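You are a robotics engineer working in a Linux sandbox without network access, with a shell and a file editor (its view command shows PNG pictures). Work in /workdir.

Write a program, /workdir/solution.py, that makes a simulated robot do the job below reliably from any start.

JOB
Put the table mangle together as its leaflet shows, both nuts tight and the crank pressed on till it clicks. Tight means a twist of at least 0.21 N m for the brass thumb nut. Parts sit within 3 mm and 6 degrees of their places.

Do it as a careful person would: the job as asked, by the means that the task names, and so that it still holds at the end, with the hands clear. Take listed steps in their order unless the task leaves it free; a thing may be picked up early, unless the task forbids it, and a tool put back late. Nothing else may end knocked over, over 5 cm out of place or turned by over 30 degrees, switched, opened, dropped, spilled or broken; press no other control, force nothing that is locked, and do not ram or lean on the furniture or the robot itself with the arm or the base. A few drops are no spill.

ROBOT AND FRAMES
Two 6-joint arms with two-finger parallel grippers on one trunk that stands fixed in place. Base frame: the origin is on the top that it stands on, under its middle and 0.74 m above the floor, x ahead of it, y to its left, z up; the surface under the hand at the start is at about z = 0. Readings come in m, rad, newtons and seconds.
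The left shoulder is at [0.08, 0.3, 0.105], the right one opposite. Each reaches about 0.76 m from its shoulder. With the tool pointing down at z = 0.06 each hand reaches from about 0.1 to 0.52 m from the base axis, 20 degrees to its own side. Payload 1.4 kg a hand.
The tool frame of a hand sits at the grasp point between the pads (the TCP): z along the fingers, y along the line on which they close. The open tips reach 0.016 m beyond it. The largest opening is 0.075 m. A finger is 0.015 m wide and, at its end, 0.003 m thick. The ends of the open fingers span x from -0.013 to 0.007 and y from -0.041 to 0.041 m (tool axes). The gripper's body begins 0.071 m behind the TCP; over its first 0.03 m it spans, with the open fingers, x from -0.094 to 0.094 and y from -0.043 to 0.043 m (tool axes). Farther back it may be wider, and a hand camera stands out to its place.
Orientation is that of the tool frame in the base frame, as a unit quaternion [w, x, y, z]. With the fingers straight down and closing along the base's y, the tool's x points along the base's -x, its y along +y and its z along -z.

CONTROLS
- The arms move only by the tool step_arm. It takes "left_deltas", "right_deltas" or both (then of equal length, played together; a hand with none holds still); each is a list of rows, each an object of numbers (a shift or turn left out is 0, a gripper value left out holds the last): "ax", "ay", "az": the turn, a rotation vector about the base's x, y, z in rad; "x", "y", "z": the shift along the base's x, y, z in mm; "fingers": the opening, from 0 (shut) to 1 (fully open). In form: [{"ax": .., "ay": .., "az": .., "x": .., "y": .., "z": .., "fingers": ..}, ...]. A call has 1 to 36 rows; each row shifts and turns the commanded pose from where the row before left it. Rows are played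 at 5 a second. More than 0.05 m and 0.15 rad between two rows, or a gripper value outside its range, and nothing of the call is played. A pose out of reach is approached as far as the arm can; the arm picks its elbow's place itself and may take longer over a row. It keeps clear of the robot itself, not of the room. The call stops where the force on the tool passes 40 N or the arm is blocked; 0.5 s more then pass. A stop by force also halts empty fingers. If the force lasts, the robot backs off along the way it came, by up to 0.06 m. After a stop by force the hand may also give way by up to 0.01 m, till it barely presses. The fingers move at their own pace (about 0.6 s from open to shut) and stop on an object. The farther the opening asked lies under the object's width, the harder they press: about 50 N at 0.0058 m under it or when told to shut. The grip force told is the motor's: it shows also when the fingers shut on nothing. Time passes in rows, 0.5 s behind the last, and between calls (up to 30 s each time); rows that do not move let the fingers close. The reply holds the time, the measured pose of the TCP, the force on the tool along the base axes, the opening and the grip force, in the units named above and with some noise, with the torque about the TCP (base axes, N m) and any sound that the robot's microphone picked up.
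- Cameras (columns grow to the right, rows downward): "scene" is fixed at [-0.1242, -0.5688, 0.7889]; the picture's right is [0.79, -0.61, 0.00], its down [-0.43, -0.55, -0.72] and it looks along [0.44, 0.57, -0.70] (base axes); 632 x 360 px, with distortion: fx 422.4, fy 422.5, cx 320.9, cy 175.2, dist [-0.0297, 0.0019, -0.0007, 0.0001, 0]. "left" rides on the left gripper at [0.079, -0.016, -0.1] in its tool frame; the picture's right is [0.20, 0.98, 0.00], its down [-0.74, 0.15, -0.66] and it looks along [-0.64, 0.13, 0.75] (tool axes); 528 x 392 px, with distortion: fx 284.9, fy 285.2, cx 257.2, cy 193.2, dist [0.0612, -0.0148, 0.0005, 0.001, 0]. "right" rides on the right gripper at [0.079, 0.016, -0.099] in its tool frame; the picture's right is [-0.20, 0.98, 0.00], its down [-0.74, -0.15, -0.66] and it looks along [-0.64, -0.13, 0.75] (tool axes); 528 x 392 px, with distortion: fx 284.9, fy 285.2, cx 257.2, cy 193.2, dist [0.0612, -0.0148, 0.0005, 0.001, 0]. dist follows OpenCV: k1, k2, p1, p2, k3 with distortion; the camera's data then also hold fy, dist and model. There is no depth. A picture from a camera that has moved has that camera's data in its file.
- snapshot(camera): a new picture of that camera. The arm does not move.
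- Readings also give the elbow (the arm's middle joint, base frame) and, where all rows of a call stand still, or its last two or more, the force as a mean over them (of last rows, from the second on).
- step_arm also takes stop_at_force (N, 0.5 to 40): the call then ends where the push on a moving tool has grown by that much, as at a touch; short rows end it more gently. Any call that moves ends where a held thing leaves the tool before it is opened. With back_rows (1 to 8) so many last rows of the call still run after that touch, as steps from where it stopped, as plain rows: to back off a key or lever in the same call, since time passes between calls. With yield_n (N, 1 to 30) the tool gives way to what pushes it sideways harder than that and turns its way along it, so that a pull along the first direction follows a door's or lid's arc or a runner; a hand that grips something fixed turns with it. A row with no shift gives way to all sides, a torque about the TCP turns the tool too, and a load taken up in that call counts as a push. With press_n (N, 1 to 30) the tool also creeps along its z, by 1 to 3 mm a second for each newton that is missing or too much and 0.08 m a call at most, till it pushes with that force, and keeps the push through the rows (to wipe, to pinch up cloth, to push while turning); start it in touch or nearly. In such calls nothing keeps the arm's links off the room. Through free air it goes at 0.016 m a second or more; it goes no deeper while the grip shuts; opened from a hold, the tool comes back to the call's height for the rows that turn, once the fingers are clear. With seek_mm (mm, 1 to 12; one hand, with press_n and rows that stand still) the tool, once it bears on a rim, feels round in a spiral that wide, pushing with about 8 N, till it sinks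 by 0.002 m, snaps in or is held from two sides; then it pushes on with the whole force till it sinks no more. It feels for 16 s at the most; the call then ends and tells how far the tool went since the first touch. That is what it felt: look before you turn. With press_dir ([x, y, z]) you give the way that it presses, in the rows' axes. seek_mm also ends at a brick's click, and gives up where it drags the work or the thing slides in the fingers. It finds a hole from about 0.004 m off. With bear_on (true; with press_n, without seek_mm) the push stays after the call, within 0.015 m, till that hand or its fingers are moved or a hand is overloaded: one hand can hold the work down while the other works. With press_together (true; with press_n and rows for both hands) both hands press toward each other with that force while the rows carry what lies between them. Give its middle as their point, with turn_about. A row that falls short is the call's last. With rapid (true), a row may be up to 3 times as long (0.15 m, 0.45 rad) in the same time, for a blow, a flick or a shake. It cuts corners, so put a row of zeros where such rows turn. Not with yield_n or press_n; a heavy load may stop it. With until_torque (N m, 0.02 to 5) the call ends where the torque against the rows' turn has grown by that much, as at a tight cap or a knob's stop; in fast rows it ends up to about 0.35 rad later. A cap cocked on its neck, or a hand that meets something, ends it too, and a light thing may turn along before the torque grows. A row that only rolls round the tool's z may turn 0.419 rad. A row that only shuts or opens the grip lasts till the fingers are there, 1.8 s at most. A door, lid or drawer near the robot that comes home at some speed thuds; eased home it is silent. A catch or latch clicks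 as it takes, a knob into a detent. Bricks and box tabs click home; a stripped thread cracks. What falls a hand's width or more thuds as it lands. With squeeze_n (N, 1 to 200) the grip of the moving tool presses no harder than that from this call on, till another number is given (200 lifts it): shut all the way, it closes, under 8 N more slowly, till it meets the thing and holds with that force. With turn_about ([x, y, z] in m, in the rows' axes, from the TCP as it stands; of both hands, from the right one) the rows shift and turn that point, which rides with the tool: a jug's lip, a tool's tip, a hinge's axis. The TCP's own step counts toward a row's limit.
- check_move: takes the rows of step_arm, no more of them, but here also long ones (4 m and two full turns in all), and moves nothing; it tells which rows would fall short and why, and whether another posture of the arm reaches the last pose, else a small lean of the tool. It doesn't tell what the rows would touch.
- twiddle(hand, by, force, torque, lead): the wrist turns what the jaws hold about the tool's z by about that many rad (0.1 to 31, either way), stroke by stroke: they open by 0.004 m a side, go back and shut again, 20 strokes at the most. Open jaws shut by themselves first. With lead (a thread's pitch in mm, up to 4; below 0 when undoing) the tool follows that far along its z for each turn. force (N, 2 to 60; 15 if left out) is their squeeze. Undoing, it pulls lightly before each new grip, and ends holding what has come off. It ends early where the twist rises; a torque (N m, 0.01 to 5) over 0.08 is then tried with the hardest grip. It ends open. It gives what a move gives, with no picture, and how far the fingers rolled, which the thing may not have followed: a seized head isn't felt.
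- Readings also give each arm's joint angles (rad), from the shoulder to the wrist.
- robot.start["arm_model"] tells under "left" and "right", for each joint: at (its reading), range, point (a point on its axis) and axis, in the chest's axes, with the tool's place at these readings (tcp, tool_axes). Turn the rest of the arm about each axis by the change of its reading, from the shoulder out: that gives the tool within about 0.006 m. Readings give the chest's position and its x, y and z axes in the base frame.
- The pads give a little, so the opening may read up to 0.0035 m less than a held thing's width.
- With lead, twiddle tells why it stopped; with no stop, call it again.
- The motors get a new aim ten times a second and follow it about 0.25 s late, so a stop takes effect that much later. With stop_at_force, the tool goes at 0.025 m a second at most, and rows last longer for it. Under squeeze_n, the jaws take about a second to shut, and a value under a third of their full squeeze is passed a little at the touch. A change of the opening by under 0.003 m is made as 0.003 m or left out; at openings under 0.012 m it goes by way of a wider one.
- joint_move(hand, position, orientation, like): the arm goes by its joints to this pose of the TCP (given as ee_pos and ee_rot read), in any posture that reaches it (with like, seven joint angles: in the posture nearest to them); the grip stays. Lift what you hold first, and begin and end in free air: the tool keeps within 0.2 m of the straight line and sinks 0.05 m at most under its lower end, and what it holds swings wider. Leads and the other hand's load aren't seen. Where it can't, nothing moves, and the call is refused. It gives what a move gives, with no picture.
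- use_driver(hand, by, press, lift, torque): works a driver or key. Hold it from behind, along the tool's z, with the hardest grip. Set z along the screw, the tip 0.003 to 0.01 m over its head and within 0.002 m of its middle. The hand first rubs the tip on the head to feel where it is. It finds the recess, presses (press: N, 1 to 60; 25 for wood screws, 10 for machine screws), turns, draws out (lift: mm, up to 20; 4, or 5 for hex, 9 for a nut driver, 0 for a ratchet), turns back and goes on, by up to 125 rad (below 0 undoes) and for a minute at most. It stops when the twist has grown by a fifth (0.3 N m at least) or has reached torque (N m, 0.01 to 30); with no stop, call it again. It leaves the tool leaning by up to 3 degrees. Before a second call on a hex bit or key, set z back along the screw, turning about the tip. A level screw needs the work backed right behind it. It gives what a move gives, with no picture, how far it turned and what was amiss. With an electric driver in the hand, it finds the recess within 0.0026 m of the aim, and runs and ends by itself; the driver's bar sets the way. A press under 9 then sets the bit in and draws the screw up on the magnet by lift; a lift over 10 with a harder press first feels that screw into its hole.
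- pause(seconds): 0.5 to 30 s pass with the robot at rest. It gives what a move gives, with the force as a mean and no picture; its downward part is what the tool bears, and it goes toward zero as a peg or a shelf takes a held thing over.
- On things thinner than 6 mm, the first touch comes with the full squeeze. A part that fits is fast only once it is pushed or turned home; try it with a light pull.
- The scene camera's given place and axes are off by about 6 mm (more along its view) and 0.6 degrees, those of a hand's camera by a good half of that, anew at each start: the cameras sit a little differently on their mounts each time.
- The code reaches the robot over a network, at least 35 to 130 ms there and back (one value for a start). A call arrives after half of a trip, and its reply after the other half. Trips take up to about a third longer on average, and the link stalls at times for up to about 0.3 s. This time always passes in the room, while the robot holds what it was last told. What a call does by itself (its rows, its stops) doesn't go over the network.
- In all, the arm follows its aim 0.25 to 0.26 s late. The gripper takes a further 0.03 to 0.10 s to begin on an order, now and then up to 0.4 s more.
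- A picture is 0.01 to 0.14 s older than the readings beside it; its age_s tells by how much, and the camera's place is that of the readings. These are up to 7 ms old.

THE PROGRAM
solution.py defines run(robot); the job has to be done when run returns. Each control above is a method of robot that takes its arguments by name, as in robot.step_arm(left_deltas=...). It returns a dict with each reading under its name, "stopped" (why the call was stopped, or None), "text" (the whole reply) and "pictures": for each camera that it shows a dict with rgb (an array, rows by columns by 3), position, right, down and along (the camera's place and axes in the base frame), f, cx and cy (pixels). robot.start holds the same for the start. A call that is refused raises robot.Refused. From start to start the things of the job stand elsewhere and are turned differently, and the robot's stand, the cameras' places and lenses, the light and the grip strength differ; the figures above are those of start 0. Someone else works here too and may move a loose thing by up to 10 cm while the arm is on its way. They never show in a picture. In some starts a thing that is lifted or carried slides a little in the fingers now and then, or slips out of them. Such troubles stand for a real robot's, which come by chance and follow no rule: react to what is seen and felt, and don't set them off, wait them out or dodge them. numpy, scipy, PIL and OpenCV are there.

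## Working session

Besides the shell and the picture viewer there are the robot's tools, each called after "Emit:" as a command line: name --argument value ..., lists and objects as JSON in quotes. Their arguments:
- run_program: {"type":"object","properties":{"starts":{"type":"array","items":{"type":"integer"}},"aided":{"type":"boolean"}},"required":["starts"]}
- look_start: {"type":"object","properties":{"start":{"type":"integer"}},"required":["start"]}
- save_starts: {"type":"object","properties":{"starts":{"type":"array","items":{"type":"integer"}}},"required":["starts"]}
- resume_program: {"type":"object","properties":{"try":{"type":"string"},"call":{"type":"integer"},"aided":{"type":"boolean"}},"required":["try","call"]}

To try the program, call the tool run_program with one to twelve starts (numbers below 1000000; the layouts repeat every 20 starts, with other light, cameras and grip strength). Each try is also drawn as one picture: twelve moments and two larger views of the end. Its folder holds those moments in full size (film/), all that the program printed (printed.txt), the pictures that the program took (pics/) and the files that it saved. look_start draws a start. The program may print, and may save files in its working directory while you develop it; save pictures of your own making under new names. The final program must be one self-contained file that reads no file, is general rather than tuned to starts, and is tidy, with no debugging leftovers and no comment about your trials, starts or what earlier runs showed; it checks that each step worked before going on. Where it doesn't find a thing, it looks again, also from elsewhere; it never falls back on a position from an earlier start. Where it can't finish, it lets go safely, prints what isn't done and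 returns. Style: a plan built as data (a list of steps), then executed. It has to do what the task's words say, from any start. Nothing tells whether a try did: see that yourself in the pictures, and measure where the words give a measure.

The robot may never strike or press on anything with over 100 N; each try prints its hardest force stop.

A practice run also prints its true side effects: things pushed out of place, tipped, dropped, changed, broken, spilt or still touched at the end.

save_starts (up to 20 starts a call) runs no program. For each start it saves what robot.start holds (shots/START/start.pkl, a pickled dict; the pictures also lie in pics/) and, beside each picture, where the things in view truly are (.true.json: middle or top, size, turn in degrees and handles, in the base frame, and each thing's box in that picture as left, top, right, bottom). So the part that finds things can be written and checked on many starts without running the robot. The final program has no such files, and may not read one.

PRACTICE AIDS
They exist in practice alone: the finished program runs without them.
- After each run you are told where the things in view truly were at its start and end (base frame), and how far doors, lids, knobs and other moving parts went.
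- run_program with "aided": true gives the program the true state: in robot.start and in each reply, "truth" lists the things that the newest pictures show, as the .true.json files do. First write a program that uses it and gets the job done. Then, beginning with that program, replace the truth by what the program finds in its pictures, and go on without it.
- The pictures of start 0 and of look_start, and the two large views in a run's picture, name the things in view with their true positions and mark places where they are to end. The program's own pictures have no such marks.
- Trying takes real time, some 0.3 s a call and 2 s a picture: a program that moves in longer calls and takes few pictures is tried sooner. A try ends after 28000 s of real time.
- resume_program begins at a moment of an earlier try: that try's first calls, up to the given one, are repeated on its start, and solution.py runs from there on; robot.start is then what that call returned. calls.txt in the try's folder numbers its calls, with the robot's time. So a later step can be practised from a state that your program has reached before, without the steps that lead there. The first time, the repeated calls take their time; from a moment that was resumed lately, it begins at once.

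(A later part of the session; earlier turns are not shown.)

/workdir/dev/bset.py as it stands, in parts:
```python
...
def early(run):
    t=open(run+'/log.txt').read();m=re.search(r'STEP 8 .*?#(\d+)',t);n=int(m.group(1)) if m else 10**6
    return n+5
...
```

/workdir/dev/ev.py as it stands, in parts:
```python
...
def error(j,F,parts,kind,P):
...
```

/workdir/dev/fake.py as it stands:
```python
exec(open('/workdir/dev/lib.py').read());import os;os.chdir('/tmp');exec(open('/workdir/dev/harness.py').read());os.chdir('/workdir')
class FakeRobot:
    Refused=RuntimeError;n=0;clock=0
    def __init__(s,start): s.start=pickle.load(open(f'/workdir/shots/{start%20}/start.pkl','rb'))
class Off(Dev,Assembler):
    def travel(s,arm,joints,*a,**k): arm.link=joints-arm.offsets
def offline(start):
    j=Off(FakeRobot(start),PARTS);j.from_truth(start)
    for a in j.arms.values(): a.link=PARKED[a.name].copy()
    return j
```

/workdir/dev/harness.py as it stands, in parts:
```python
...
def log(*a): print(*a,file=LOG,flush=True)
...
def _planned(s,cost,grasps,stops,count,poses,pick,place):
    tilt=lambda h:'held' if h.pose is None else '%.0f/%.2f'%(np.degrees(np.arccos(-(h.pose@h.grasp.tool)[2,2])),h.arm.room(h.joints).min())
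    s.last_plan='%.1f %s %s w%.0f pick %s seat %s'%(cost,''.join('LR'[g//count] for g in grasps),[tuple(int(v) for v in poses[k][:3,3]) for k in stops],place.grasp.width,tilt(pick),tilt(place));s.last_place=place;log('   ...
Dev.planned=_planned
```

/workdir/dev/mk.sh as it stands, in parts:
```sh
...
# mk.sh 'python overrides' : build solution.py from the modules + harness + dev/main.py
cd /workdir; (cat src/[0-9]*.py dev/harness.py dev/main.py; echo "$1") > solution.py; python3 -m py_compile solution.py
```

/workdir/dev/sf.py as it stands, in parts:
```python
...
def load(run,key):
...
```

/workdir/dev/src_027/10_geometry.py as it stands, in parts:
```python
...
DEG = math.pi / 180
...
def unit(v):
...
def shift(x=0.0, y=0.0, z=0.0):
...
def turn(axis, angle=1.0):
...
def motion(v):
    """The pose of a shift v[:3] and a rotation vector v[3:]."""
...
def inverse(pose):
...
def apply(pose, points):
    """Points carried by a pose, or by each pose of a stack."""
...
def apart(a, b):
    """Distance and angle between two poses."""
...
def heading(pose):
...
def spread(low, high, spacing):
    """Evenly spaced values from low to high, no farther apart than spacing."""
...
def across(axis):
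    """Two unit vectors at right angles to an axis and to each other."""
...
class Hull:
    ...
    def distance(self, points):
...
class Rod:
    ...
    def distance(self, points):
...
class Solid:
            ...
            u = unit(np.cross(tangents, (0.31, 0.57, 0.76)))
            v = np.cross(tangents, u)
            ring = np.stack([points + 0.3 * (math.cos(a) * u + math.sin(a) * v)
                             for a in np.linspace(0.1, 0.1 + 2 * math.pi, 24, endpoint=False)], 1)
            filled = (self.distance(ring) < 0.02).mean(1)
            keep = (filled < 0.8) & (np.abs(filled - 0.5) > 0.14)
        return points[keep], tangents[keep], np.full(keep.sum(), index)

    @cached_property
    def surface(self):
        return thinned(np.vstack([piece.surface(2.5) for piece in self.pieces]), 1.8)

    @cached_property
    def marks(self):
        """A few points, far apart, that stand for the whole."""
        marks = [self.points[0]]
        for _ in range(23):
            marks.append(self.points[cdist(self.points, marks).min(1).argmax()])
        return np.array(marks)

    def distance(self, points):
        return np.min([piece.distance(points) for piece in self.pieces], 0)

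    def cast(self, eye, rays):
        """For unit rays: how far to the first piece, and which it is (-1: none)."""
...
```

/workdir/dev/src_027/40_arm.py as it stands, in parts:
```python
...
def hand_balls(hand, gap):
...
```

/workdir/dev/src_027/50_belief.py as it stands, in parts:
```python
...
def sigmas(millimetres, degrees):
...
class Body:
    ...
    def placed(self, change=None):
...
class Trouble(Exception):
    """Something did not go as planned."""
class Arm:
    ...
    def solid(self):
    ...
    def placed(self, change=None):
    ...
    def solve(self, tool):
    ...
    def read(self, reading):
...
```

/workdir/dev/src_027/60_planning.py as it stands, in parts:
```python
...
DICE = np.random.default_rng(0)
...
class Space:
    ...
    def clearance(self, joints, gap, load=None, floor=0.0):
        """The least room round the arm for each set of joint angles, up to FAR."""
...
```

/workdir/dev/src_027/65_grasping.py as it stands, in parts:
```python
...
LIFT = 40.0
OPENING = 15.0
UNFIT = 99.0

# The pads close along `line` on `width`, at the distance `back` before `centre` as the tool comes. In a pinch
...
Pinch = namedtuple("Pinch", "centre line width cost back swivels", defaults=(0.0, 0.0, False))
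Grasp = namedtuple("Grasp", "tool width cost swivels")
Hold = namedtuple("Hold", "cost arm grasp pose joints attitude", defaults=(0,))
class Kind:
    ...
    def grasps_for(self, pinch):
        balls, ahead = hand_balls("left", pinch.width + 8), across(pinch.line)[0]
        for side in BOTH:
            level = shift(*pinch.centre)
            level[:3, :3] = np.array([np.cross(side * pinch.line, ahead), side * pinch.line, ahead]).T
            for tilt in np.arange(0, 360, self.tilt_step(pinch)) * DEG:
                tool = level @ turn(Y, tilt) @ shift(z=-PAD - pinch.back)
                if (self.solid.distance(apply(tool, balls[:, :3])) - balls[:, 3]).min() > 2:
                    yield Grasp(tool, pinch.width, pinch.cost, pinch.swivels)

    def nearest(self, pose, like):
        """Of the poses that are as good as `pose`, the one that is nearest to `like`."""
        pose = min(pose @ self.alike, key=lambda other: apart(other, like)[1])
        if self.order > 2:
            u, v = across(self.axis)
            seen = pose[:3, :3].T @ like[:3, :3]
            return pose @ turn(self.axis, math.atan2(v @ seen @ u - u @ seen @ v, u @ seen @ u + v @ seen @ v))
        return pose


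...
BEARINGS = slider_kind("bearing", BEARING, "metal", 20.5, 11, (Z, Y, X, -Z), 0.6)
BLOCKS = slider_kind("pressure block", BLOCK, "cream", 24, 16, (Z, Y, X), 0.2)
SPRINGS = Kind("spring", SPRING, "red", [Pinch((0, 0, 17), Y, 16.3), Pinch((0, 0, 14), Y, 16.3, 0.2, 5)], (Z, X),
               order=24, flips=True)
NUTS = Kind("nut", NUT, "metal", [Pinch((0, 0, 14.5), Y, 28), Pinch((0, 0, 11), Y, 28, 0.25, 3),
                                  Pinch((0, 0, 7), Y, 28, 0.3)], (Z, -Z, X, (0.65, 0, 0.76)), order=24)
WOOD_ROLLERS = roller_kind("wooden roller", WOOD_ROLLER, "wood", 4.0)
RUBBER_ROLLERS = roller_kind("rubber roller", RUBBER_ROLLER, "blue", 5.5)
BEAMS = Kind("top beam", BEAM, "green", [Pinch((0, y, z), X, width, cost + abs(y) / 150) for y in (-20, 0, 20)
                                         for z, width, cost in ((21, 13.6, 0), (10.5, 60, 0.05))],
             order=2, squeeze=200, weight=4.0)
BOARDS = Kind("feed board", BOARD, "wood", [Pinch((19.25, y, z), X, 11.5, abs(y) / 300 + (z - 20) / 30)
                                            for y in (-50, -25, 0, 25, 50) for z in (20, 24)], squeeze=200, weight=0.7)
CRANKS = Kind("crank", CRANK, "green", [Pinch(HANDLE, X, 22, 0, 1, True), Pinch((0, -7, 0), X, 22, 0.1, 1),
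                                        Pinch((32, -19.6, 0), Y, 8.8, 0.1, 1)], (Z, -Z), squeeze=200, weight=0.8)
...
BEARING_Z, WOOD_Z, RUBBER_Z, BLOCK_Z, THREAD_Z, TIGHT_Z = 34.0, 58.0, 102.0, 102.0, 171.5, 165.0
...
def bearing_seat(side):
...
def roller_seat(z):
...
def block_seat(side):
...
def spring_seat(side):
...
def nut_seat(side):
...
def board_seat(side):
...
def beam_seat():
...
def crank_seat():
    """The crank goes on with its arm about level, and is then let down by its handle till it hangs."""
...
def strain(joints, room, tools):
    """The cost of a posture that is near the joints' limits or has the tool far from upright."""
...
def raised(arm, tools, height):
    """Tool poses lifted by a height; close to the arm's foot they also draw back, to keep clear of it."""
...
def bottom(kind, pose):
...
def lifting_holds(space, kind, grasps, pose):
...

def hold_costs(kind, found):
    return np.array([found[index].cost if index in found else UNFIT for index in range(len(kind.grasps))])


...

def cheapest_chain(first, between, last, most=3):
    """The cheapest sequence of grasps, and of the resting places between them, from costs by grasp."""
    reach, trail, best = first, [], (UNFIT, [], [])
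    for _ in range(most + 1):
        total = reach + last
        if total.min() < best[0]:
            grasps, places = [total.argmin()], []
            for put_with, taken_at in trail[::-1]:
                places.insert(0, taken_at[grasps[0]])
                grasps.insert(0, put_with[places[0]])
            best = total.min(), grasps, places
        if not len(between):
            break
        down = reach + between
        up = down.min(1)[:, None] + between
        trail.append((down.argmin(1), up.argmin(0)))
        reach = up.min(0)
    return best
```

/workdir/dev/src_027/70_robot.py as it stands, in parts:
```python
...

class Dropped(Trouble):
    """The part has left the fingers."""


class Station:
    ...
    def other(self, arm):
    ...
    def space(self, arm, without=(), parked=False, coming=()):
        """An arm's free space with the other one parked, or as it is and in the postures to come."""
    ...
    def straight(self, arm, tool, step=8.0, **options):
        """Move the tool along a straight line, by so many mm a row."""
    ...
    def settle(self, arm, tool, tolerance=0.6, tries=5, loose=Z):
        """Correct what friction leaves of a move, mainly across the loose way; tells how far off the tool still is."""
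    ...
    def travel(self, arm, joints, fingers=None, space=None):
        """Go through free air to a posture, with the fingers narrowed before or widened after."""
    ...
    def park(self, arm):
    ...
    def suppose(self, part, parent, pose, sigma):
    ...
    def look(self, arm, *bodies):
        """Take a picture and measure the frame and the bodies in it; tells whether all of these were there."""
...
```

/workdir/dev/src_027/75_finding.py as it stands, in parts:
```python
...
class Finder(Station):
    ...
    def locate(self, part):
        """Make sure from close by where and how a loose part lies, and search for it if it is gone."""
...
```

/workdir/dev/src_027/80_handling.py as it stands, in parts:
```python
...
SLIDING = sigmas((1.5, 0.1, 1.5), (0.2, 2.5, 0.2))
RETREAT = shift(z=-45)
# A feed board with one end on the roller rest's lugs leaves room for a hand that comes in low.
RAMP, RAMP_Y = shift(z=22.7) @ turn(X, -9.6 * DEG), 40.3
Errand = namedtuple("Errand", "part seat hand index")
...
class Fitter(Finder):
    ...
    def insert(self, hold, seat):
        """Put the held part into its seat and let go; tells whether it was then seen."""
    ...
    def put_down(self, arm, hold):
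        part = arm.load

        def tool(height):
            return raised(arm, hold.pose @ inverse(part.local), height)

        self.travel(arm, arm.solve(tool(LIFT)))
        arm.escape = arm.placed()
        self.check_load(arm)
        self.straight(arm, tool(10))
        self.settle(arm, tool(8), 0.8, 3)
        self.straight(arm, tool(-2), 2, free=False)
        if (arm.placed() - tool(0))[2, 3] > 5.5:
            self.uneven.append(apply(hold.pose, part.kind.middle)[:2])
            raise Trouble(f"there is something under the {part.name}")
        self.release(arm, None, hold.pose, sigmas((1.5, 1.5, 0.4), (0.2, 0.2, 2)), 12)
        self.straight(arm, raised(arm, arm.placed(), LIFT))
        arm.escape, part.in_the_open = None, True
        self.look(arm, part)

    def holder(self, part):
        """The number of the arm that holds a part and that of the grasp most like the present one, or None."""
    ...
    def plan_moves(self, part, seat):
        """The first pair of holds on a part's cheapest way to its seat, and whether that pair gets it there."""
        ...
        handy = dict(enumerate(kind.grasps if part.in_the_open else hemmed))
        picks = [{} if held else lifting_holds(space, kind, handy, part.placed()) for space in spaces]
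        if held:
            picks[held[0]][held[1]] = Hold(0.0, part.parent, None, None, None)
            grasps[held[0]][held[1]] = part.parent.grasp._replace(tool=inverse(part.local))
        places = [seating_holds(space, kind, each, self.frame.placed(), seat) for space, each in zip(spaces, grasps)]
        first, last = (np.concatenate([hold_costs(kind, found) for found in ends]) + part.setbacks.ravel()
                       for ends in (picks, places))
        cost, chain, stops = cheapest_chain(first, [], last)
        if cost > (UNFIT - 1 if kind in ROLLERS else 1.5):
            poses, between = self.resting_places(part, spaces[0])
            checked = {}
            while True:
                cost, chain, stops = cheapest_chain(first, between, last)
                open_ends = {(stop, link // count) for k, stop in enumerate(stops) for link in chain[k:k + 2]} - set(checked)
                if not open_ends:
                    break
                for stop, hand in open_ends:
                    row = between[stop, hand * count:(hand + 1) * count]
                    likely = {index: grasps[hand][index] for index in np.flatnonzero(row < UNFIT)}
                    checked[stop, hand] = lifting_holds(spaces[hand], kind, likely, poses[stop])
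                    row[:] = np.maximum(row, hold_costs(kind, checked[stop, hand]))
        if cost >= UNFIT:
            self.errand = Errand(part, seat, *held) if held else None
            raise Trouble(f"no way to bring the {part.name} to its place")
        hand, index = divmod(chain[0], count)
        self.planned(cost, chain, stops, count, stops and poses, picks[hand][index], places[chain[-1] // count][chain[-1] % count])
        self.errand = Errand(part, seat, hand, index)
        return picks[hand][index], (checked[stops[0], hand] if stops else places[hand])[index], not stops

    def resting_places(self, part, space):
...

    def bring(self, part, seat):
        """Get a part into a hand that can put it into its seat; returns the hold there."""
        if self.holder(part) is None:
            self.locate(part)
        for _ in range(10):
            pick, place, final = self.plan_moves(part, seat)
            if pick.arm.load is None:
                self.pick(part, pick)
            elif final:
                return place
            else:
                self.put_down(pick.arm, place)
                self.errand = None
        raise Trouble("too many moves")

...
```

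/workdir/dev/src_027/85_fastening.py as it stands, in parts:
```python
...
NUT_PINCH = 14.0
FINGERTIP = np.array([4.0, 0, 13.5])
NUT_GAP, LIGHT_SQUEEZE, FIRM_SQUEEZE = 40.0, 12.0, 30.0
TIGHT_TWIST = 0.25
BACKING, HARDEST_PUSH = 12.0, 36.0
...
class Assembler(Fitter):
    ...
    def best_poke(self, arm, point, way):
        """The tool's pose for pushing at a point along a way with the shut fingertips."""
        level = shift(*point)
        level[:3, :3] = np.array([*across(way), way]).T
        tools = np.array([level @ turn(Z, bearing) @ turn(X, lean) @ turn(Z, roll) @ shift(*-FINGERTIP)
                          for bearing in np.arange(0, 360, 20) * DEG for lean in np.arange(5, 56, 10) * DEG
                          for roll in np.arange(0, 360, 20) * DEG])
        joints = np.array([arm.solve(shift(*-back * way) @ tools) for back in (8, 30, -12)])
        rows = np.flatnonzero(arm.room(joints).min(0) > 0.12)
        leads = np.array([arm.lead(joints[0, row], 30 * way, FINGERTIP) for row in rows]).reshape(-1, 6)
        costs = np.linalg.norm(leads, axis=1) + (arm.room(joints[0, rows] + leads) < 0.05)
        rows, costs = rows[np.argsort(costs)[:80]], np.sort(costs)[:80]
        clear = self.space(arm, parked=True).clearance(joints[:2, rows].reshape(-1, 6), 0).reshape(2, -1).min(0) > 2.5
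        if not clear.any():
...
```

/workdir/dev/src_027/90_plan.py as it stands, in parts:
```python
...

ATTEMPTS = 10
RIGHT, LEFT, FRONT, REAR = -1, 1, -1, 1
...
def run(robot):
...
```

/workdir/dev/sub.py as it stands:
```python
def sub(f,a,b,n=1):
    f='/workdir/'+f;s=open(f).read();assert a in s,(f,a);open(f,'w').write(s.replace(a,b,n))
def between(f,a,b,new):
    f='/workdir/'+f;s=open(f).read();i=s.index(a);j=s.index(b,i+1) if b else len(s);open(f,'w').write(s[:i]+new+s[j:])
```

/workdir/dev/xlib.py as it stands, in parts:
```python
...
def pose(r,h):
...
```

```bash
cd /workdir && grep -H -E "^TROUBLE.*(left the tool|slipped out)" runs/02[2-7]*/log.txt | sed 's/runs\///; s/\/log.txt//; s/; the commanded.*//' | cut -c1-150; ls -d runs/02[2-7]* | wc -l; grep -c STRAYED runs/027*/log.txt; grep -H "STRAYED" runs/02[67]*/log.txt | awk '{print $3,$4}' | sed 's/ [01]\..*//' | sort | uniq -c
```

```text
024_start11:TROUBLE #90 fit the right bearing: stopped in row 6 (right hand): the held thing left the tool
024_start4:TROUBLE #97 fit the right bearing: stopped in row 6 (right hand): the held thing left the tool
024_start4:TROUBLE #249 fit the left bearing: stopped in row 7 (right hand): the held thing left the tool
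024_start8:TROUBLE #1320 fit the crank: stopped in row 8 (right hand): the held thing left the tool
025_start103:TROUBLE #1001 fit the rear feed board: stopped in row 7 (left hand): the held thing left the tool
025_start103:TROUBLE #1128 fit the crank: stopped in row 6 (right hand): the held thing left the tool
025_start110:TROUBLE #703 fit the left nut: the nut has slipped out 
025_start110:TROUBLE #773 fit the left nut: the nut has slipped out 
025_start118:TROUBLE #132 fit the left bearing: stopped in row 9 (right hand): the held thing left the tool
025_start118:TROUBLE #469 fit the top beam: stopped in row 9 (left hand): the held thing left the tool
025_start118:TROUBLE #589 fit the left nut: stopped in row 6 (right hand): the held thing left the tool
025_start118:TROUBLE #610 fit the left nut: stopped in row 6 (right hand): the held thing left the tool
026_start139:TROUBLE #533 fit the top beam: stopped in row 4 (left hand): the held thing left the tool
026_start139:TROUBLE #1259 fit the crank: stopped in row 7 (right hand): the held thing left the tool
027_start206:TROUBLE #143 fit the left bearing: stopped in row 9 (left hand): the held thing left the tool
027_start206:TROUBLE #191 fit the left bearing: stopped in row 4 (left hand): the held thing left the tool
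027_start209:TROUBLE #113 fit the left bearing: stopped in row 9 (right hand): the held thing left the tool
55
runs/027_start201/log.txt:2
runs/027_start203/log.txt:3
runs/027_start206/log.txt:1
runs/027_start207/log.txt:5
runs/027_start209/log.txt:0
runs/027_start210/log.txt:1
runs/027_start212/log.txt:2
runs/027_start214/log.txt:2
runs/027_start215/log.txt:3
runs/027_start217/log.txt:3
runs/027_start218/log.txt:6
runs/027_start219/log.txt:4
      7 bearing
      9 crank
      1 feed board
     11 frame
      3 nut
      5 pressure block
     22 spring
```

```bash
cd /workdir && cat src/20_models.py | sed -n 1,89p; cat src/35_table.py
```

```text
# ----------------------------------------------------------------------------
# The mangle. The frame's origin is under its middle, y runs along the rollers
# to the left, x from the front board to the rear one.
# ----------------------------------------------------------------------------

POST_Y, POST_TOP, STUD_X, STUD_TOP, PILLAR_TOP = 124.0, 122.6, 22.5, 182.0, 155.0
PIN_X, PIN_Y, SHELF_TOP, PIN_TOP = 48.0, 75.0, 66.6, 79.5
BASE_TOP, CRADLE_X, CRADLE_Z = 14.0, 38.0, 32.0
HANDLE = np.array([62.0, -55, 0])
BOTH = (-1, 1)


def frame_solid():
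    top, bead = BASE_TOP, 6.5
    a, b = 77.7 - bead, 145.1 - bead
    pieces = [box((-a, a), (-b, b), (0, top), "green", True)]
    for s in BOTH:
        pieces += [Rod((s * a, -b, 8.9), (s * a, b, 8.9), bead, "green", True),
                   Rod((-a, s * b, 8.9), (a, s * b, 8.9), bead, "green", True),
                   box((-14.5, 14.5), (s * 112.3, s * 135.6), (top, 49), "green"),
                   Rod((-s * STUD_X, s * POST_Y, PILLAR_TOP), (-s * STUD_X, s * POST_Y, STUD_TOP), 2.7, "steel")]
        for t in BOTH:
            pillar, pin = np.array([t * STUD_X, s * POST_Y, 0]), np.array([t * PIN_X, s * PIN_Y, 0])
            pieces += [box((t * 14.5, t * 30.5), (s * 112.3, s * 135.6), (top, POST_TOP), "green"),
                       box((t * 6.7, t * 14.5), (s * 112.3, s * 115.4), (49, POST_TOP), "green"),
                       box((t * 6.7, t * 14.5), (s * 132.5, s * 135.6), (49, POST_TOP), "green"),
                       prism([(t * 30.5, top), (t * 56, top), (t * 30.5, 47)], (s * 112.3, s * 135.6), "green"),
                       Rod(pillar + POST_TOP * Z, pillar + PILLAR_TOP * Z, 6.1, "steel"),
                       box((t * 32.1, t * 71.7), (s * 66.25, s * 83.75), (62.5, SHELF_TOP), "green"),
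                       Rod(pin + SHELF_TOP * Z, pin + (PIN_TOP - 2) * Z, 3.7, "steel", True),
                       Rod(pin + (PIN_TOP - 2) * Z, pin + PIN_TOP * Z, 2.9, "steel"),
                       Rod(pin + top * Z, pin + 62.5 * Z, 6.85, "green", True)]
    return Solid(pieces, 3.5)


def notched(plain, open_side, colour):
    """A slide block from its plain face to the face with the shaft's notch."""
    deep = math.copysign(6.3, open_side - plain)
    floor, knee = open_side - deep, open_side - 0.62 * deep
    pieces = [box((-13.5, 13.5), (-7.5, 7.5), (plain, floor), colour)]
    for t in BOTH:
        pieces += [prism([(t * 13.5, floor), (t * 13.5, knee), (t * 4.7, knee), (t * 1.6, floor)], (-7.5, 7.5), colour),
                   prism([(t * 13.5, knee), (t * 13.5, open_side), (t * 6.3, open_side), (t * 4.7, knee)],
                         (-7.5, 7.5), colour)]
    return pieces


def roller_solid(colour, right_end, stub=()):
    return Solid([Rod(-110 * Y, 110 * Y, 22, colour), Rod(110 * Y, 140 * Y, 5.6, "steel"),
                  Rod(-110 * Y, -right_end * Y, 5.6, "steel"), *stub], 3)


def beam_solid():
    rib = Hull([(x, s * y, z) for x in (-6.8, 6.8) for s in BOTH for y, z in ((84, 10), (45, 32))], "green")
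    holes = [bore((-s * STUD_X, s * POST_Y, 10), Z, 3.5) for s in BOTH]
    return Solid([box((-30, 30), (-138, 138), (0, 10), "green"), rib, *holes], 3)


def board_solid():
    holes = [bore((-4, s * PIN_Y, 8), Z, 4.5) for s in BOTH]
    return Solid([box((-25, 25), (-100, 100), (0, 8), "wood"), box((13.5, 25), (-60, 60), (8, 22), "wood"), *holes], 2.5)


def crank_solid():
    """The origin is the mouth of the bore, which opens toward y; the arm points along x."""
    ys = np.linspace(24, 76.5, 14)
    radii = np.interp((ys[1:] + ys[:-1]) / 2, (24, 40, 56, 68, 76.5), (7.3, 9.8, 11, 10.6, 6))
    handle = [Rod((62, -start, 0), (62, -end, 0), radius, "handle", blended=end < ys[-1])
              for start, end, radius in zip(ys, ys[1:], radii)]
    return Solid([Rod(0 * Y, -24 * Y, 11, "green"), box((0, 68), (-15.2, -24), (-6, 6), "green"),
                  bore(0 * Y, Y, 4.6), *handle], 1.8)


def rest_solid():
    rails = [box((-58.4, 58.4), (s * 119.2, s * 128.7), (6, 26), "wood") for s in BOTH]
    lugs = [box((x - 3.8, x + 3.8), (s * 119.2, s * 128.7), (26, 36), "wood") for s in BOTH for x in (-49, -27, 27, 49)]
    return Solid([box((-62.7, 62.7), (-165, 165), (5.3, 6), "wood"), *rails, *lugs], 4)


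FRAME, REST, BEAM, BOARD, CRANK = frame_solid(), rest_solid(), beam_solid(), board_solid(), crank_solid()
BEARING = Solid(notched(0, 24, "bronze"), 1.3)
BLOCK = Solid(notched(26.5, 0, "white") + [Rod(26.5 * Z, 35.8 * Z, 4.5, "white", True), Rod(35.8 * Z, 38 * Z, 3.1, "white")], 1.3)
SPRING = Solid([Rod(0.1 * Z, 25.9 * Z, 8.0, "red")], 1.0, outlined=True)
NUT = Solid([Rod(6 * Z, 16 * Z, 14, "brass"), Rod(0 * Z, 6 * Z, 7, "brass"), bore(16 * Z, Z, 3)], 1.5)
WOOD_ROLLER = roller_solid("wood", 140)
RUBBER_ROLLER = roller_solid("blue", 146, [Rod(-146 * Y, -162 * Y, 4, "steel")])
LADEN_REST = Solid(REST.pieces + [piece.moved(shift(-CRADLE_X, 0, CRADLE_Z)) for piece in WOOD_ROLLER.pieces], 4)


# ----------------------------------------------------------------------------
# The table top as a map
# ----------------------------------------------------------------------------

CELL = 10.0
HEAP = Hull([turn(Z, angle)[:3, :3] @ (radius, 0, z) for radius, z in ((90, 0), (70, 55), (35, 115))
             for angle in np.arange(0, 360, 30) * DEG], "")


class Ground:
    """Which cells of the table show its bare top in a picture of the whole scene."""

    xs, ys = np.arange(20, 621, CELL), np.arange(-640, 801, CELL)
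    cells = np.stack(np.meshgrid(xs, ys, [0.0], indexing="ij"), -1)[:, :, 0]

    def __init__(self, shot):
        seen = apply(inverse(shot.read), self.cells)
        shown = shot.shows(seen)
        colours = np.log(sample(cv2.GaussianBlur(shot.rgb, (0, 0), 0.8), shot.project(seen)) + 8)
        level = colours.mean(-1)
        features = np.dstack([(colours - level[..., None]) / 0.06, level / 0.4])
        some = features[shown][::7]
        usual = some[(cdist(some, some) < 0.7).sum(1).argmax()]
        self.bare = shown & (np.linalg.norm(features - usual, axis=2) < 1.3)
        self.room = CELL * cv2.distanceTransform(np.pad(self.bare, 1).astype(np.uint8), cv2.DIST_L2, 5)[1:-1, 1:-1]

    def flat_at(self, points):
        rows, columns = (np.clip(np.round((points[..., k] - line[0]) / CELL).astype(int), 0, len(line) - 1)
                         for k, line in enumerate((self.xs, self.ys)))
        return self.room[rows, columns] > 20

    def spots(self):
        """Points well inside the bare parts, some way apart."""
        order = np.argsort(-np.minimum(self.room, 60), axis=None, kind="stable")[:(self.room > 38).sum()]
        spots = [np.full(3, np.inf)]
        for point in self.cells.reshape(-1, 3)[order]:
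            if 110 < point[0] < 540 and cdist([point], spots).min() > 55:
                spots.append(point)
        return np.array(spots)[1:]


def laundry_zone(shots):
    """The space that the heap of yellow laundry takes up, from pictures of the whole scene."""
    cells, skirt = Ground.cells.reshape(-1, 3), np.random.default_rng(0).uniform((-80, -80, 5), (80, 80, 45), (150, 3))
    scores = np.zeros(len(cells))
    for shot in shots:
        seen = apply(inverse(shot.read), cells[:, None] + skirt[HEAP.distance(skirt) < 0])
        scores += np.where(shot.shows(seen, 1), sample(shot.mask("yellow"), shot.project(seen)), 0.1).mean(1)
    near = np.linalg.norm(cells - cells[scores.argmax()], axis=1) < 120
    return HEAP.moved(shift(*cells[near & (scores >= 0.85 * scores.max())].mean(0)))


def nearness(point, scatter):
    """Weights for the cells that fall off with the distance from a point."""
    return np.exp(-0.5 * ((Ground.cells[..., :2] - point[:2]) ** 2).sum(-1) / scatter ** 2)
```

```bash
cd /workdir && export OMP_NUM_THREADS=1 && cat > dev/drop.py <<'EOF'
# offline: can a dropped part be brought to its seat?  drop.py steps count [seed]
exec(open('/workdir/dev/fake.py').read())
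STEPS=[('bR',BEARINGS,bearing_seat(-1)),('bL',BEARINGS,bearing_seat(1)),('wood',WOOD_ROLLERS,roller_seat(WOOD_Z)),('rub',RUBBER_ROLLERS,roller_seat(RUBBER_Z)),('pR',BLOCKS,block_seat(-1)),('pL',BLOCKS,block_seat(1)),
 ('sR',SPRINGS,spring_seat(-1)),('sL',SPRINGS,spring_seat(1)),('beam',BEAMS,beam_seat()),('nR',NUTS,nut_seat(-1)),('nL',NUTS,nut_seat(1)),('fF',BOARDS,board_seat(-1)),('fB',BOARDS,board_seat(1)),('crank',CRANKS,crank_seat())]
def dropped(name,r,n):
    g=np.random.default_rng(n);s=int(g.integers(20));j=offline(s)
    for a in j.arms.values():
        idx=np.r_[a.parent.slots,a.slots[:6]];v=0.8*g.multivariate_normal(np.zeros(12),j.belief.covariance[np.ix_(idx,idx)]);a.parent.local=a.parent.local@motion(v[:6]);a.error[:6]=v[6:]
    for nm,kind,seat in STEPS:
        parts=[t for t in j.things if getattr(t,'kind',None) is kind and t.seat is None]
        if not parts: 
            if nm==name: return None
            continue
        part=parts[0]
        if nm==name: break
        part.local=j.frame.placed()@seat.pose;part.seat=seat
    a,b=part.middle,apply(j.frame.placed(),seat.pose[:3,3]);others=[t for t in j.things if t is not part]
    for _ in range(200):
        p=a+g.uniform(0,1)*(b-a)+g.normal(0,35,3);base=shift(*p[:2])@turn(Z,g.uniform(0,6.28) if kind.size<150 else heading(part.local)+g.normal(0,.4))@kind.rests[r]
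        for z in (0,6,14):
            T=shift(z=z+.05)@base;pts=apply(T,kind.load)
            if all(t.solid.distance(apply(inverse(t.placed()),pts)).min()>0 for t in others) and (z>0 or abs(apply(inverse(j.rest.local),pts)/(63,165,1e9)).max(1).min()>1):
                if z==0 or any(t.solid.distance(apply(inverse(t.placed()),apply(T,kind.middle)*(1,1,0)+(z-.3)*Z))<0 for t in others):
                    part.local=T@motion(g.normal(size=6)*sigmas(.3,1));part.upset=True;return j,part,seat,s,z
if __name__=='__main__' and sys.argv[1:]:
  for name in sys.argv[1].split(','):
    name,_,rs=name.partition(':');kind=[k for n,k,_ in STEPS if n==name][0]
    for r in map(int,rs) if rs else range(len(kind.rests)):
        ok=[];t=time.time()
        for n in range(int(sys.argv[2])):
            d=dropped(name,r,n)
            if d is None: continue
            j,part,seat,s,z=d;j.attempt=6
            try: j.plan_moves(part,seat);ok.append(j.last_plan.split()[1])
            except Trouble:
                picks=sum(len(lifting_holds(j.space(a,(part,),parked=True),kind,dict(enumerate(kind.grasps)),part.placed())) for a in j.arms.values())
                ok.append('NO%d(%s z%d%s)'%(n,'pick' if not picks else 'chain',z,' %.0f,%.0f'%tuple(apply(inverse(j.frame.placed()),part.middle)[:2]) if not picks else ''))
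        print(name,r,'%.0f%% %.1fs'%(100*np.mean([not o.startswith('NO') for o in ok]),(time.time()-t)/len(ok)),' '.join(ok),flush=True)
EOF
(timeout 570 python3 dev/drop.py bL,pL 16 > /tmp/d1.txt 2>&1 &) ; timeout 570 python3 dev/drop.py sL,nL,crank 16 > /tmp/d2.txt 2>&1; sleep 5; cat /tmp/d1.txt /tmp/d2.txt
```

```text
bL 0 100% 0.5s RL L L L L RL L RL L L L RL L RL RL
bL 1 0% 0.7s NO0(chain z0) NO1(pick z0 -102,-44) NO2(pick z14 44,24) NO3(pick z6 -149,-135) NO4(pick z0 -93,-160) NO5(pick z0 -218,-324) NO6(chain z14) NO7(chain z6) NO8(chain z0) NO9(chain z14) NO10(chain z0) NO11(chain z0) NO13(chain z0) NO14(chain z0) NO15(chain z14)
bL 2 93% 1.3s R RR LL RR NO4(pick z0 -92,-160) RL L R RL L RL RR L RL R
bL 3 7% 1.0s NO0(chain z0) NO1(chain z0) NO2(chain z14) NO3(chain z0) NO4(chain z0) NO5(chain z0) NO6(chain z14) RR NO8(chain z0) NO9(chain z14) NO10(chain z0) NO11(chain z0) NO13(chain z0) NO14(chain z0) NO15(chain z14)
pL 0 94% 0.7s RL RL NO2(pick z14 49,21) L RL L L RL L L RL RL RL RL L RL
pL 1 38% 2.5s RRL NO1(pick z0 -16,-173) NO2(pick z14 49,21) NO3(pick z14 -17,-91) NO4(pick z0 -64,-161) NO5(pick z14 -35,-24) NO6(pick z14 -11,25) RRL RRL NO9(pick z14 12,47) RRL RRL NO12(pick z14 -17,66) NO13(pick z14 -26,-18) RLL NO15(pick z14 16,-16)
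pL 2 62% 0.6s RL NO1(pick z0 -16,-173) NO2(pick z14 48,21) R L NO5(pick z14 -34,-24) R NO7(pick z6 -163,-150) R RL RL R NO12(pick z14 -47,-1) NO13(pick z14 -25,-18) L R
sL 0 81% 3.3s L L NO2(pick z14 53,21) L RL R L L L L L L L NO13(pick z0 -14,-162) L NO15(pick z14 28,-16)
sL 1 44% 9.6s RR NO1(pick z14 -42,-34) NO2(pick z14 52,21) NO3(pick z14 6,-91) L NO5(pick z14 -18,-22) NO6(pick z14 -4,23) R R NO9(pick z14 18,46) L R NO12(pick z14 -14,66) NO13(pick z14 -10,-19) L NO15(pick z14 28,-16)
nL 0 60% 3.0s L RL NO2(pick z14 36,21) NO3(pick z14 14,-91) RL NO5(pick z14 -19,-20) NO6(pick z14 -16,23) L L NO9(pick z14 1,45) RL R L L NO15(pick z14 21,-17)
nL 1 0% 3.9s NO0(chain z0) NO1(pick z14 -44,-35) NO2(pick z14 36,22) NO3(pick z14 14,-91) NO4(pick z0 -21,-164) NO5(pick z14 -20,-20) NO6(pick z14 -16,23) NO7(chain z0) NO8(chain z0) NO9(pick z14 1,46) NO10(pick z0 4,-169) NO11(chain z0) NO12(pick z14 -43,-0) NO13(pick z14 -13,-19) NO15(pick z14 22,-17)
nL 2 73% 5.1s RL NO1(pick z14 -44,-34) NO2(pick z14 35,21) R L R L R R RL RL R NO12(pick z14 -43,-0) LL NO15(pick z14 21,-17)
nL 3 67% 3.1s R LL NO2(pick z14 36,21) L RL NO5(pick z14 -19,-20) NO6(pick z14 -16,23) R R L R RL NO12(pick z14 -43,-0) R NO15(pick z14 21,-17)
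crank 0 93% 0.7s RR RR RR RR RR RR RR RR RR NO9(pick z0 29,-198) RR RR RR RR RR
crank 1 100% 0.8s RR RR RR RR RR RR RR RR RR RR RR RR RR RR RR
```

```bash
cd /workdir && export OMP_NUM_THREADS=1 && cat > /tmp/e.py <<'EOF'
exec(open('/workdir/dev/sub.py').read())
G='src/65_grasping.py';H='src/80_handling.py'
sub(G,'''Grasp = namedtuple("Grasp", "tool width cost swivels")''','''Grasp = namedtuple("Grasp", "tool centre width cost swivels")''')
sub(G,'''yield Grasp(tool, pinch.width, pinch.cost, pinch.swivels)''','''yield Grasp(tool, pinch.centre, pinch.width, pinch.cost, pinch.swivels)''')
sub(G,'''    def nearest(self, pose, like):
''','''    @cached_property
    def leans(self):
        """The cost of letting a part go as if it had another grasp of the same pinch, so that it tips flat."""
        pinches = np.array([[*grasp.centre, *grasp.tool[:3, 1]] for grasp in self.grasps])
        angles = cdist(self.tools[:, :3, 2], self.tools[:, :3, 2])
        return np.where((cdist(pinches, pinches) < 0.01) & (angles < (LEAN if self.size < 50 else 0.01)), 5 * angles, UNFIT)

    def nearest(self, pose, like):
''')
sub(G,'''UNFIT = 99.0
''','''LEAN = 16 * DEG
UNFIT = 99.0
''')
between(G,'def cheapest_chain(','','''def cheapest_chain(first, between, last, leans, most=4):
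    """From costs by grasp: the cheapest resting places, and in turn the grasps for taking up and for letting go."""
    reach, trail, best = first, [], (UNFIT, [], [])
    for _ in range(most + 1):
        total = reach + last
        if total.min() < best[0]:
            grasps, places = [total.argmin()], []
            for taken_with, put_with, taken_at in trail[::-1]:
                places.insert(0, taken_at[grasps[0]])
                grasps[:0] = taken_with[put_with[places[0]]], put_with[places[0]]
            best = total.min(), grasps, places
        if not len(between):
            break
        held = reach[:, None] + leans
        down = held.min(0) + between
        up = down.min(1)[:, None] + between
        trail.append((held.argmin(0), down.argmin(1), up.argmin(0)))
        reach = up.min(0)
    return best
''')
sub(H,'''        cost, chain, stops = cheapest_chain(first, [], last)
''','''        leans = np.kron(np.eye(2), kind.leans - UNFIT) + UNFIT
        cost, chain, stops = cheapest_chain(first, [], last, leans)
''')
sub(H,'''cheapest_chain(first, between, last)
                open_ends = {(stop, link // count) for k, stop in enumerate(stops) for link in chain[k:k + 2]} - set(checked)
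''','''cheapest_chain(first, between, last, leans)
                open_ends = {(stops[k // 2], link // count) for k, link in enumerate(chain[1:])} - set(checked)
''')
sub(H,'''        return picks[hand][index], (checked[stops[0], hand] if stops else places[hand])[index], not stops
''','''        return picks[hand][index], checked[stops[0], hand][chain[1] % count] if stops else places[hand][index], not stops
''')
sub(H,'''        part = arm.load

        def tool(height):
            return raised(arm, hold.pose @ inverse(part.local), height)
''','''        part, leaning = arm.load, hold.pose @ hold.grasp.tool @ arm.load.local
        pose = shift(z=bottom(part.kind, hold.pose) - bottom(part.kind, leaning)) @ leaning

        def tool(height):
            return raised(arm, pose @ inverse(part.local), height)
''')
sub(H,'''        arm.escape, part.in_the_open = None, True
''','''        arm.escape, part.in_the_open, part.upset = None, True, apart(pose, hold.pose)[1] > 4 * DEG
''')
sub(H,'''        if self.holder(part) is None:
            self.locate(part)
        for _ in range(10):
''','''        for move in range(14):
            if self.holder(part) is None and (move == 0 or part.upset):
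                self.locate(part)
''')
sub('dev/harness.py',"''.join('LR'[g//count] for g in grasps)","''.join('LR'[g//count] if k%2==0 else '~'*int(g!=grasps[k-1]) for k,g in enumerate(grasps))")
EOF
python3 /tmp/e.py; grep -n "import" src/10_geometry.py; sed -i 's/^from functools import lru_cache/from functools import cached_property, lru_cache/' src/10_geometry.py; grep -n "functools" src/10_geometry.py
(timeout 570 python3 dev/drop.py bL,pL:1 16 > /tmp/d1.txt 2>&1 &) ; timeout 570 python3 dev/drop.py nL:1,bR:13,nR:1 16 > /tmp/d2.txt 2>&1; sleep 5; cat /tmp/d1.txt /tmp/d2.txt
```

```text
1:import math
2:from collections import namedtuple
3:from contextlib import suppress
4:from dataclasses import dataclass
5:from functools import cached_property, lru_cache
6:from itertools import product
8:import cv2
9:import numpy as np
10:from scipy.sparse.csgraph import dijkstra
11:from scipy.spatial import ConvexHull, cKDTree
12:from scipy.spatial.distance import cdist
13:from scipy.spatial.transform import Rotation
5:from functools import cached_property, lru_cache
bL 0 100% 0.6s RL L L L L RL L RL L L L RL L RL RL
bL 1 67% 2.4s RR~L NO1(pick z0 -102,-44) NO2(pick z14 44,24) NO3(pick z6 -149,-135) NO4(pick z0 -93,-160) NO5(pick z0 -218,-324) LR~L RR~L RR~L LL~L R~L RR~L LL~L R~L RR~L
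bL 2 93% 1.4s R RR LL RR NO4(pick z0 -92,-160) RL L R RL L RL RR L RL R
bL 3 93% 3.1s R~R NO1(chain z0) R~R R~R L~L R~R L~LL RR R~L L~L L~L R~R~L R~R~L R~L~L R~R
pL 1 38% 1.5s L~L NO1(pick z0 -16,-173) NO2(pick z14 49,21) NO3(pick z14 -17,-91) NO4(pick z0 -64,-161) NO5(pick z14 -35,-24) NO6(pick z14 -11,25) R~L L~L NO9(pick z14 12,47) R~L RRL NO12(pick z14 -17,66) NO13(pick z14 -26,-18) R~L NO15(pick z14 16,-16)
nL 1 0% 4.2s NO0(chain z0) NO1(pick z14 -44,-35) NO2(pick z14 36,22) NO3(pick z14 14,-91) NO4(pick z0 -21,-164) NO5(pick z14 -20,-20) NO6(pick z14 -16,23) NO7(chain z0) NO8(chain z0) NO9(pick z14 1,46) NO10(pick z0 4,-169) NO11(chain z0) NO12(pick z14 -43,-0) NO13(pick z14 -13,-19) NO15(pick z14 22,-17)
bR 1 62% 1.4s RR~R R~R NO2(pick z0 44,-210) R~R NO4(pick z0 13,-180) NO5(pick z0 -79,-167) NO6(pick z0 -16,-175) RR~R L~L R~L R~L RR~R NO12(pick z0 -21,-166) RR~R NO14(pick z0 -268,-462) RR~R
bR 3 88% 2.6s R~R L~LR R~R R~R RR~L NO5(pick z0 -79,-167) R~RR R~R RL~L L~L R~L R~R R~R R~R NO14(chain z0) R~R
nR 1 0% 3.2s NO0(chain z0) NO1(chain z0) NO2(chain z0) NO3(chain z0) NO4(chain z0) NO5(pick z0 -40,-162) NO6(chain z0) NO7(chain z0) NO8(chain z0) NO9(chain z0) NO10(chain z0) NO11(chain z0) NO12(pick z0 10,-161) NO13(chain z0) NO14(chain z0) NO15(chain z0)
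```

```bash
cd /workdir && export OMP_NUM_THREADS=1 && cat > /tmp/t.py <<'EOF'
exec(open('/workdir/dev/fake.py').read())
def show(kind):
  for r,rest in enumerate(kind.rests):
    out={}
    for g in kind.grasps:
        tools=rest@kind.alike@g.tool;balls=hand_balls('right',g.width+OPENING)
        ok=(apply(tools,balls[:,:3])[...,2]-balls[:,3]).min(1)>.3
        if ok.any(): out.setdefault((g.centre,g.width,int(np.sign(g.tool[:3,1].sum()))),[]).append(round(math.degrees(math.atan2(g.tool[:3,2]@np.cross(g.tool[:3,1],Z),-g.tool[2,2]))))
    for k,v in out.items():
        if k[2]>0: print(kind.name,r,k[:2],sorted(v))
show(NUTS)
EOF
python3 /tmp/t.py
```

```text
nut 0 ((0, 0, 14.5), 28) [-38, -30, -23, -15, -7, 0, 8, 15, 22, 30, 38, 45]
nut 0 ((0, 0, 11), 28) [-38, -30, -23, -15, -7, 0, 8, 15, 22, 30, 38, 45]
nut 1 ((0, 0, 11), 28) [-180]
nut 1 ((0, 0, 7), 28) [-180, -172, -165, 165, 173]
nut 2 ((0, 0, 14.5), 28) [-128, -120, -112, -105, -98, -90, -82, -75, -68, -60, -53, -45, 53, 60, 67, 75, 83, 90, 98, 105, 112, 120, 128, 135]
nut 2 ((0, 0, 11), 28) [-128, -120, -112, -105, -98, -90, -82, -75, -68, -60, -53, -45, 53, 60, 67, 75, 83, 90, 98, 105, 112, 120, 128, 135]
nut 2 ((0, 0, 7), 28) [-128, -120, -112, -105, -98, -90, -82, -75, -68, -60, -53, -45, 53, 60, 67, 75, 83, 90, 98, 105, 112, 120, 128, 135]
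nut 3 ((0, 0, 14.5), 28) [-75, -68, -60, -53, -45, -38, -30, -23, -15, -7, 0, 8, 15, 22, 30, 38, 45, 53, 60, 67, 75, 83, 90]
nut 3 ((0, 0, 11), 28) [-75, -68, -60, -53, -45, -38, -30, -23, -15, -7, 0, 8, 15, 22, 30, 38, 45, 53, 60, 67, 75, 83, 90]
nut 3 ((0, 0, 7), 28) [-75, -68, -60, -53, -45, -38, -30, -23, -15, -7, 8, 15, 22, 30, 38, 45, 53, 60, 67, 75]
```

```bash
cd /workdir && export OMP_NUM_THREADS=1 && cat > /tmp/e.py <<'EOF'
exec(open('/workdir/dev/sub.py').read())
G='src/65_grasping.py';H='src/80_handling.py';F='src/85_fastening.py'
sub(G,'''Pinch((0, 0, 7), Y, 28, 0.3)], (Z, -Z, X, (0.65, 0, 0.76)), order=24)''','''Pinch((0, 0, 7), Y, 28, 0.3), Pinch((0, 0, 8), Y, 28, 0.5, 4)],
            (Z, -Z, X, (0.65, 0, 0.76)), order=24)''')
sub(F,'''FINGERTIP = np.array([4.0, 0, 13.5])
''','')
sub(G,'''def hold_costs(''','''def pokes(point, way):
    """Poses of the tool that have its shut fingertips at a point, pointing more or less along a way."""
    level = shift(*point)
    level[:3, :3] = np.array([*across(way), way]).T
    spins = np.array([turn(Z, angle) for angle in np.arange(0, 360, 20) * DEG])
    leans = np.array([turn(X, angle) for angle in np.arange(5, 56, 10) * DEG])
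    return (level @ spins[:, None, None] @ leans[:, None] @ spins @ shift(*-FINGERTIP)).reshape(-1, 4, 4)


def hold_costs(''')
sub(G,'''UNFIT = 99.0
''','''FINGERTIP = np.array([4.0, 0, 13.5])
UNFIT = 99.0
''')
between(F,'''        level = shift(*point)
''','''        joints = np.array([arm.solve(shift(*-back * way)''','''        tools = pokes(point, way)
''')
sub(H,'''        if cost >= UNFIT:
            self.errand = Errand(part, seat, *held) if held else None
            raise Trouble(f"no way to bring the {part.name} to its place")
''','''        if cost >= UNFIT:
            self.errand = Errand(part, seat, *held) if held else None
            raise Hemmed(f"no way to bring the {part.name} to its place")
''')
sub(H,'''    def bring(self, part, seat):
''','''    def open_ways(self, part):
        """The level ways along which a lying part can be pushed, those that lead to the most room first."""
        kind, pose, ways = part.kind, part.placed(), []
        spaces = [self.space(arm, (part,), parked=True) for arm in self.arms.values()]
        for angle in np.arange(0, 360, 20) * DEG:
            way = turn(Z, angle)[:3, 0]
            swept = np.vstack([apply(pose, kind.load) + 5 * Z + distance * way for distance in spread(12, NUDGE, 10)])
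            if all(thing.solid.distance(apply(inverse(thing.placed()), swept)).min() > 0
                   for thing in self.things if thing is not part):
                end = shift(*NUDGE * way) @ pose
                choice = sum(len(lifting_holds(space, kind, dict(enumerate(kind.grasps)), end)) for space in spaces)
                room = spaces[0].tree.query(apply(end, kind.middle) + 30 * Z, distance_upper_bound=80)[0]
                ways.append((math.log(1 + choice) + min(room, 80) / 40 + DICE.uniform(0, 0.5), way))
        return [way for _, way in sorted(ways, key=lambda each: -each[0])]

    def plan_nudge(self, part):
        """An arm, the pose of its tool behind a part and the shift that pushes the part into the open."""
        points, floor = apply(part.placed(), part.kind.load), bottom(part.kind, part.placed())
        for way, arm in product(self.open_ways(part), self.arms.values()):
            offsets = (points - part.middle) * (1, 1, 0)
            behind = 13 - (offsets @ way)[np.linalg.norm(np.cross(offsets, way), axis=1) < 12].min(initial=0)
            tools, push = pokes(np.r_[(part.middle - behind * way)[:2], floor + 6], -Z), (behind / 3 + NUDGE) * way
            push = (NUDGE + 8) * way
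            ends = shift(*push) @ tools
            joints = arm.solve(np.array([raised(arm, tools, LIFT), tools, shift(*push / 2) @ tools, ends, raised(arm, ends, LIFT)]))
            costs = strain(joints[1], arm.room(joints).min(0), tools) + 0.5 * (tools[:, :3, 0] @ way) ** 2
            rows = np.flatnonzero(costs < UNFIT)
            for without, stages in (((), joints[:2]), ((part,), joints[2:])):
                space = self.space(arm, without, parked=True)
                for stage in stages:
                    rows = rows[space.clearance(stage[rows], 0, floor=floor) > 1.5] if len(rows) else rows
            if len(rows):
                return arm, tools[rows[costs[rows].argmin()]], push
        raise Trouble(f"the {part.name} can neither be taken nor pushed")

    def nudge(self, part):
        """Push a part that no hand can take to where there is more room round it."""
        arm, tool, push = self.plan_nudge(part)
        self.park(self.other(arm))
        self.travel(arm, arm.solve(raised(arm, tool, LIFT)), 0)
        arm.escape, expected = arm.placed(), part.middle
        self.look(arm, part)
        tool = shift(*part.middle - expected) @ tool
        self.straight(arm, tool, 5)
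        self.settle(arm, tool, 1, 2)
        self.suppose(part, None, shift(*NUDGE * unit(push)) @ part.placed(), sigmas(8, 10))
        self.straight(arm, shift(*push) @ tool, 4, free=False)
        self.straight(arm, raised(arm, shift(*0.9 * push) @ tool, LIFT), free=False)
        arm.escape = None

    def bring(self, part, seat):
''')
sub(H,''', push = pokes(np.r_[(part.middle - behind * way)[:2], floor + 6], -Z), (behind / 3 + NUDGE) * way
            push = (NUDGE + 8) * way
''',''', push = pokes(np.r_[(part.middle - behind * way)[:2], floor + 6], -Z), (NUDGE + 8) * way
''')
sub(H,'''            pick, place, final = self.plan_moves(part, seat)
''','''            try:
                pick, place, final = self.plan_moves(part, seat)
            except Hemmed:
                if part.upset and part.parent is None:
                    self.nudge(part)
                part.upset = True
                raise
''')
sub(H,'''RETREAT = shift(z=-45)
''','''RETREAT = shift(z=-45)
NUDGE = 45.0
''')
sub('src/70_robot.py','''class Dropped(Trouble):''','''class Hemmed(Trouble):
    """No hand can take a part as it lies and bring it to its place."""


class Dropped(Trouble):''')
sub('src/90_plan.py','ATTEMPTS = 10','ATTEMPTS = 14')
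sub('dev/drop.py',"""                ok.append('NO%d(%s""","""                try: j.plan_nudge(part);ok.append('nudge');continue
                except Trouble: pass
                ok.append('NO%d(%s""")
EOF
python3 /tmp/e.py
(timeout 570 python3 dev/drop.py bL:1,pL:1,sL:1 16 > /tmp/d1.txt 2>&1 &) ; timeout 570 python3 dev/drop.py bR:1,nR:1,nL:1 16 > /tmp/d2.txt 2>&1; sleep 20; cat /tmp/d1.txt /tmp/d2.txt
```

```text
Still running in the background as job /tmp/bash_jobs.1000/3a3336864447 (pid 12675).
```

```bash
sleep 15; cat /tmp/d1.txt /tmp/d2.txt
```

```text
bL 1 100% 3.4s RR~L nudge nudge nudge nudge nudge LR~L RR~L RR~L LL~L R~L RR~L LL~L R~L RR~L
pL 1 56% 6.0s L~L nudge NO2(pick z14 49,21) NO3(pick z14 -17,-91) nudge nudge NO6(pick z14 -11,25) R~L L~L NO9(pick z14 12,47) R~L RRL NO12(pick z14 -17,66) NO13(pick z14 -26,-18) R~L NO15(pick z14 16,-16)
bR 1 100% 2.5s RR~R R~R nudge R~R nudge nudge nudge RR~R L~L R~L R~L RR~R nudge RR~R nudge RR~R
```

```bash
cd /workdir && export OMP_NUM_THREADS=1 && cat > /tmp/e.py <<'EOF'
exec(open('/workdir/dev/sub.py').read())
H='src/80_handling.py'
sub(H,'''        spaces = [self.space(arm, (part,), parked=True) for arm in self.arms.values()]
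        for angle in''','''        spaces = [self.space(arm, (part,), parked=True) for arm in self.arms.values()]
        some = dict(enumerate(kind.grasps[::1 + 2 * (kind.order > 2) * len(kind.grasps) // 100]))
        for angle in''')
sub(H,'''dict(enumerate(kind.grasps)), end)) for space''','''some, end)) for space''')
sub(H,'''        some = dict(enumerate(kind.grasps[::1 + 2 * (kind.order > 2) * len(kind.grasps) // 100]))
''','''        some = dict(enumerate(kind.grasps[::5 if kind.order > 2 else 2]))
''')
EOF
python3 /tmp/e.py; cat > /tmp/t.py <<'EOF'
import sys;sys.argv=sys.argv[:1]
exec(open('/workdir/dev/drop.py').read())
import cProfile,pstats
j,part,seat,s,z=dropped('nR',1,0);j.attempt=6
def f():
    try: j.plan_moves(part,seat);print(j.last_plan)
    except Trouble as e: print(e)
cProfile.run('f()','/tmp/p');pstats.Stats('/tmp/p').sort_stats('cumtime').print_stats(8)
t=time.time();print(j.plan_nudge(part)[2],time.time()-t)
EOF
timeout 300 python3 /tmp/t.py 2>&1 | cut -c1-150 | grep -v "^$"
```

```text
3.7 R~R [(183, -406, 13)] w28 pick 45/0.52 seat 53/0.92
Sat Jan  2 06:44:27 2027    /tmp/p
         1593520 function calls in 16.704 seconds
   Ordered by: cumulative time
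   List reduced from 242 to 8 due to restriction <8>
   ncalls  tottime  percall  cumtime  percall filename:lineno(function)
        1    0.000    0.000   16.706   16.706 {built-in method builtins.exec}
        1    0.000    0.000   16.706   16.706 <string>:1(<module>)
        1    0.001    0.001   16.706   16.706 /tmp/t.py:5(f)
        1    0.003    0.003   16.705   16.705 /workdir/src/80_handling.py:242(plan_moves)
       24    0.131    0.005   15.985    0.666 /workdir/src/65_grasping.py:212(holds)
     3046   11.804    0.004   15.685    0.005 /workdir/src/60_planning.py:51(clearance)
       22    0.000    0.000   14.514    0.660 /workdir/src/65_grasping.py:236(lifting_holds)
    79685    1.575    0.000    1.575    0.000 {method 'reduce' of 'numpy.ufunc' objects}
[-49.8  -18.13   0.  ] 2.967529773712158
```

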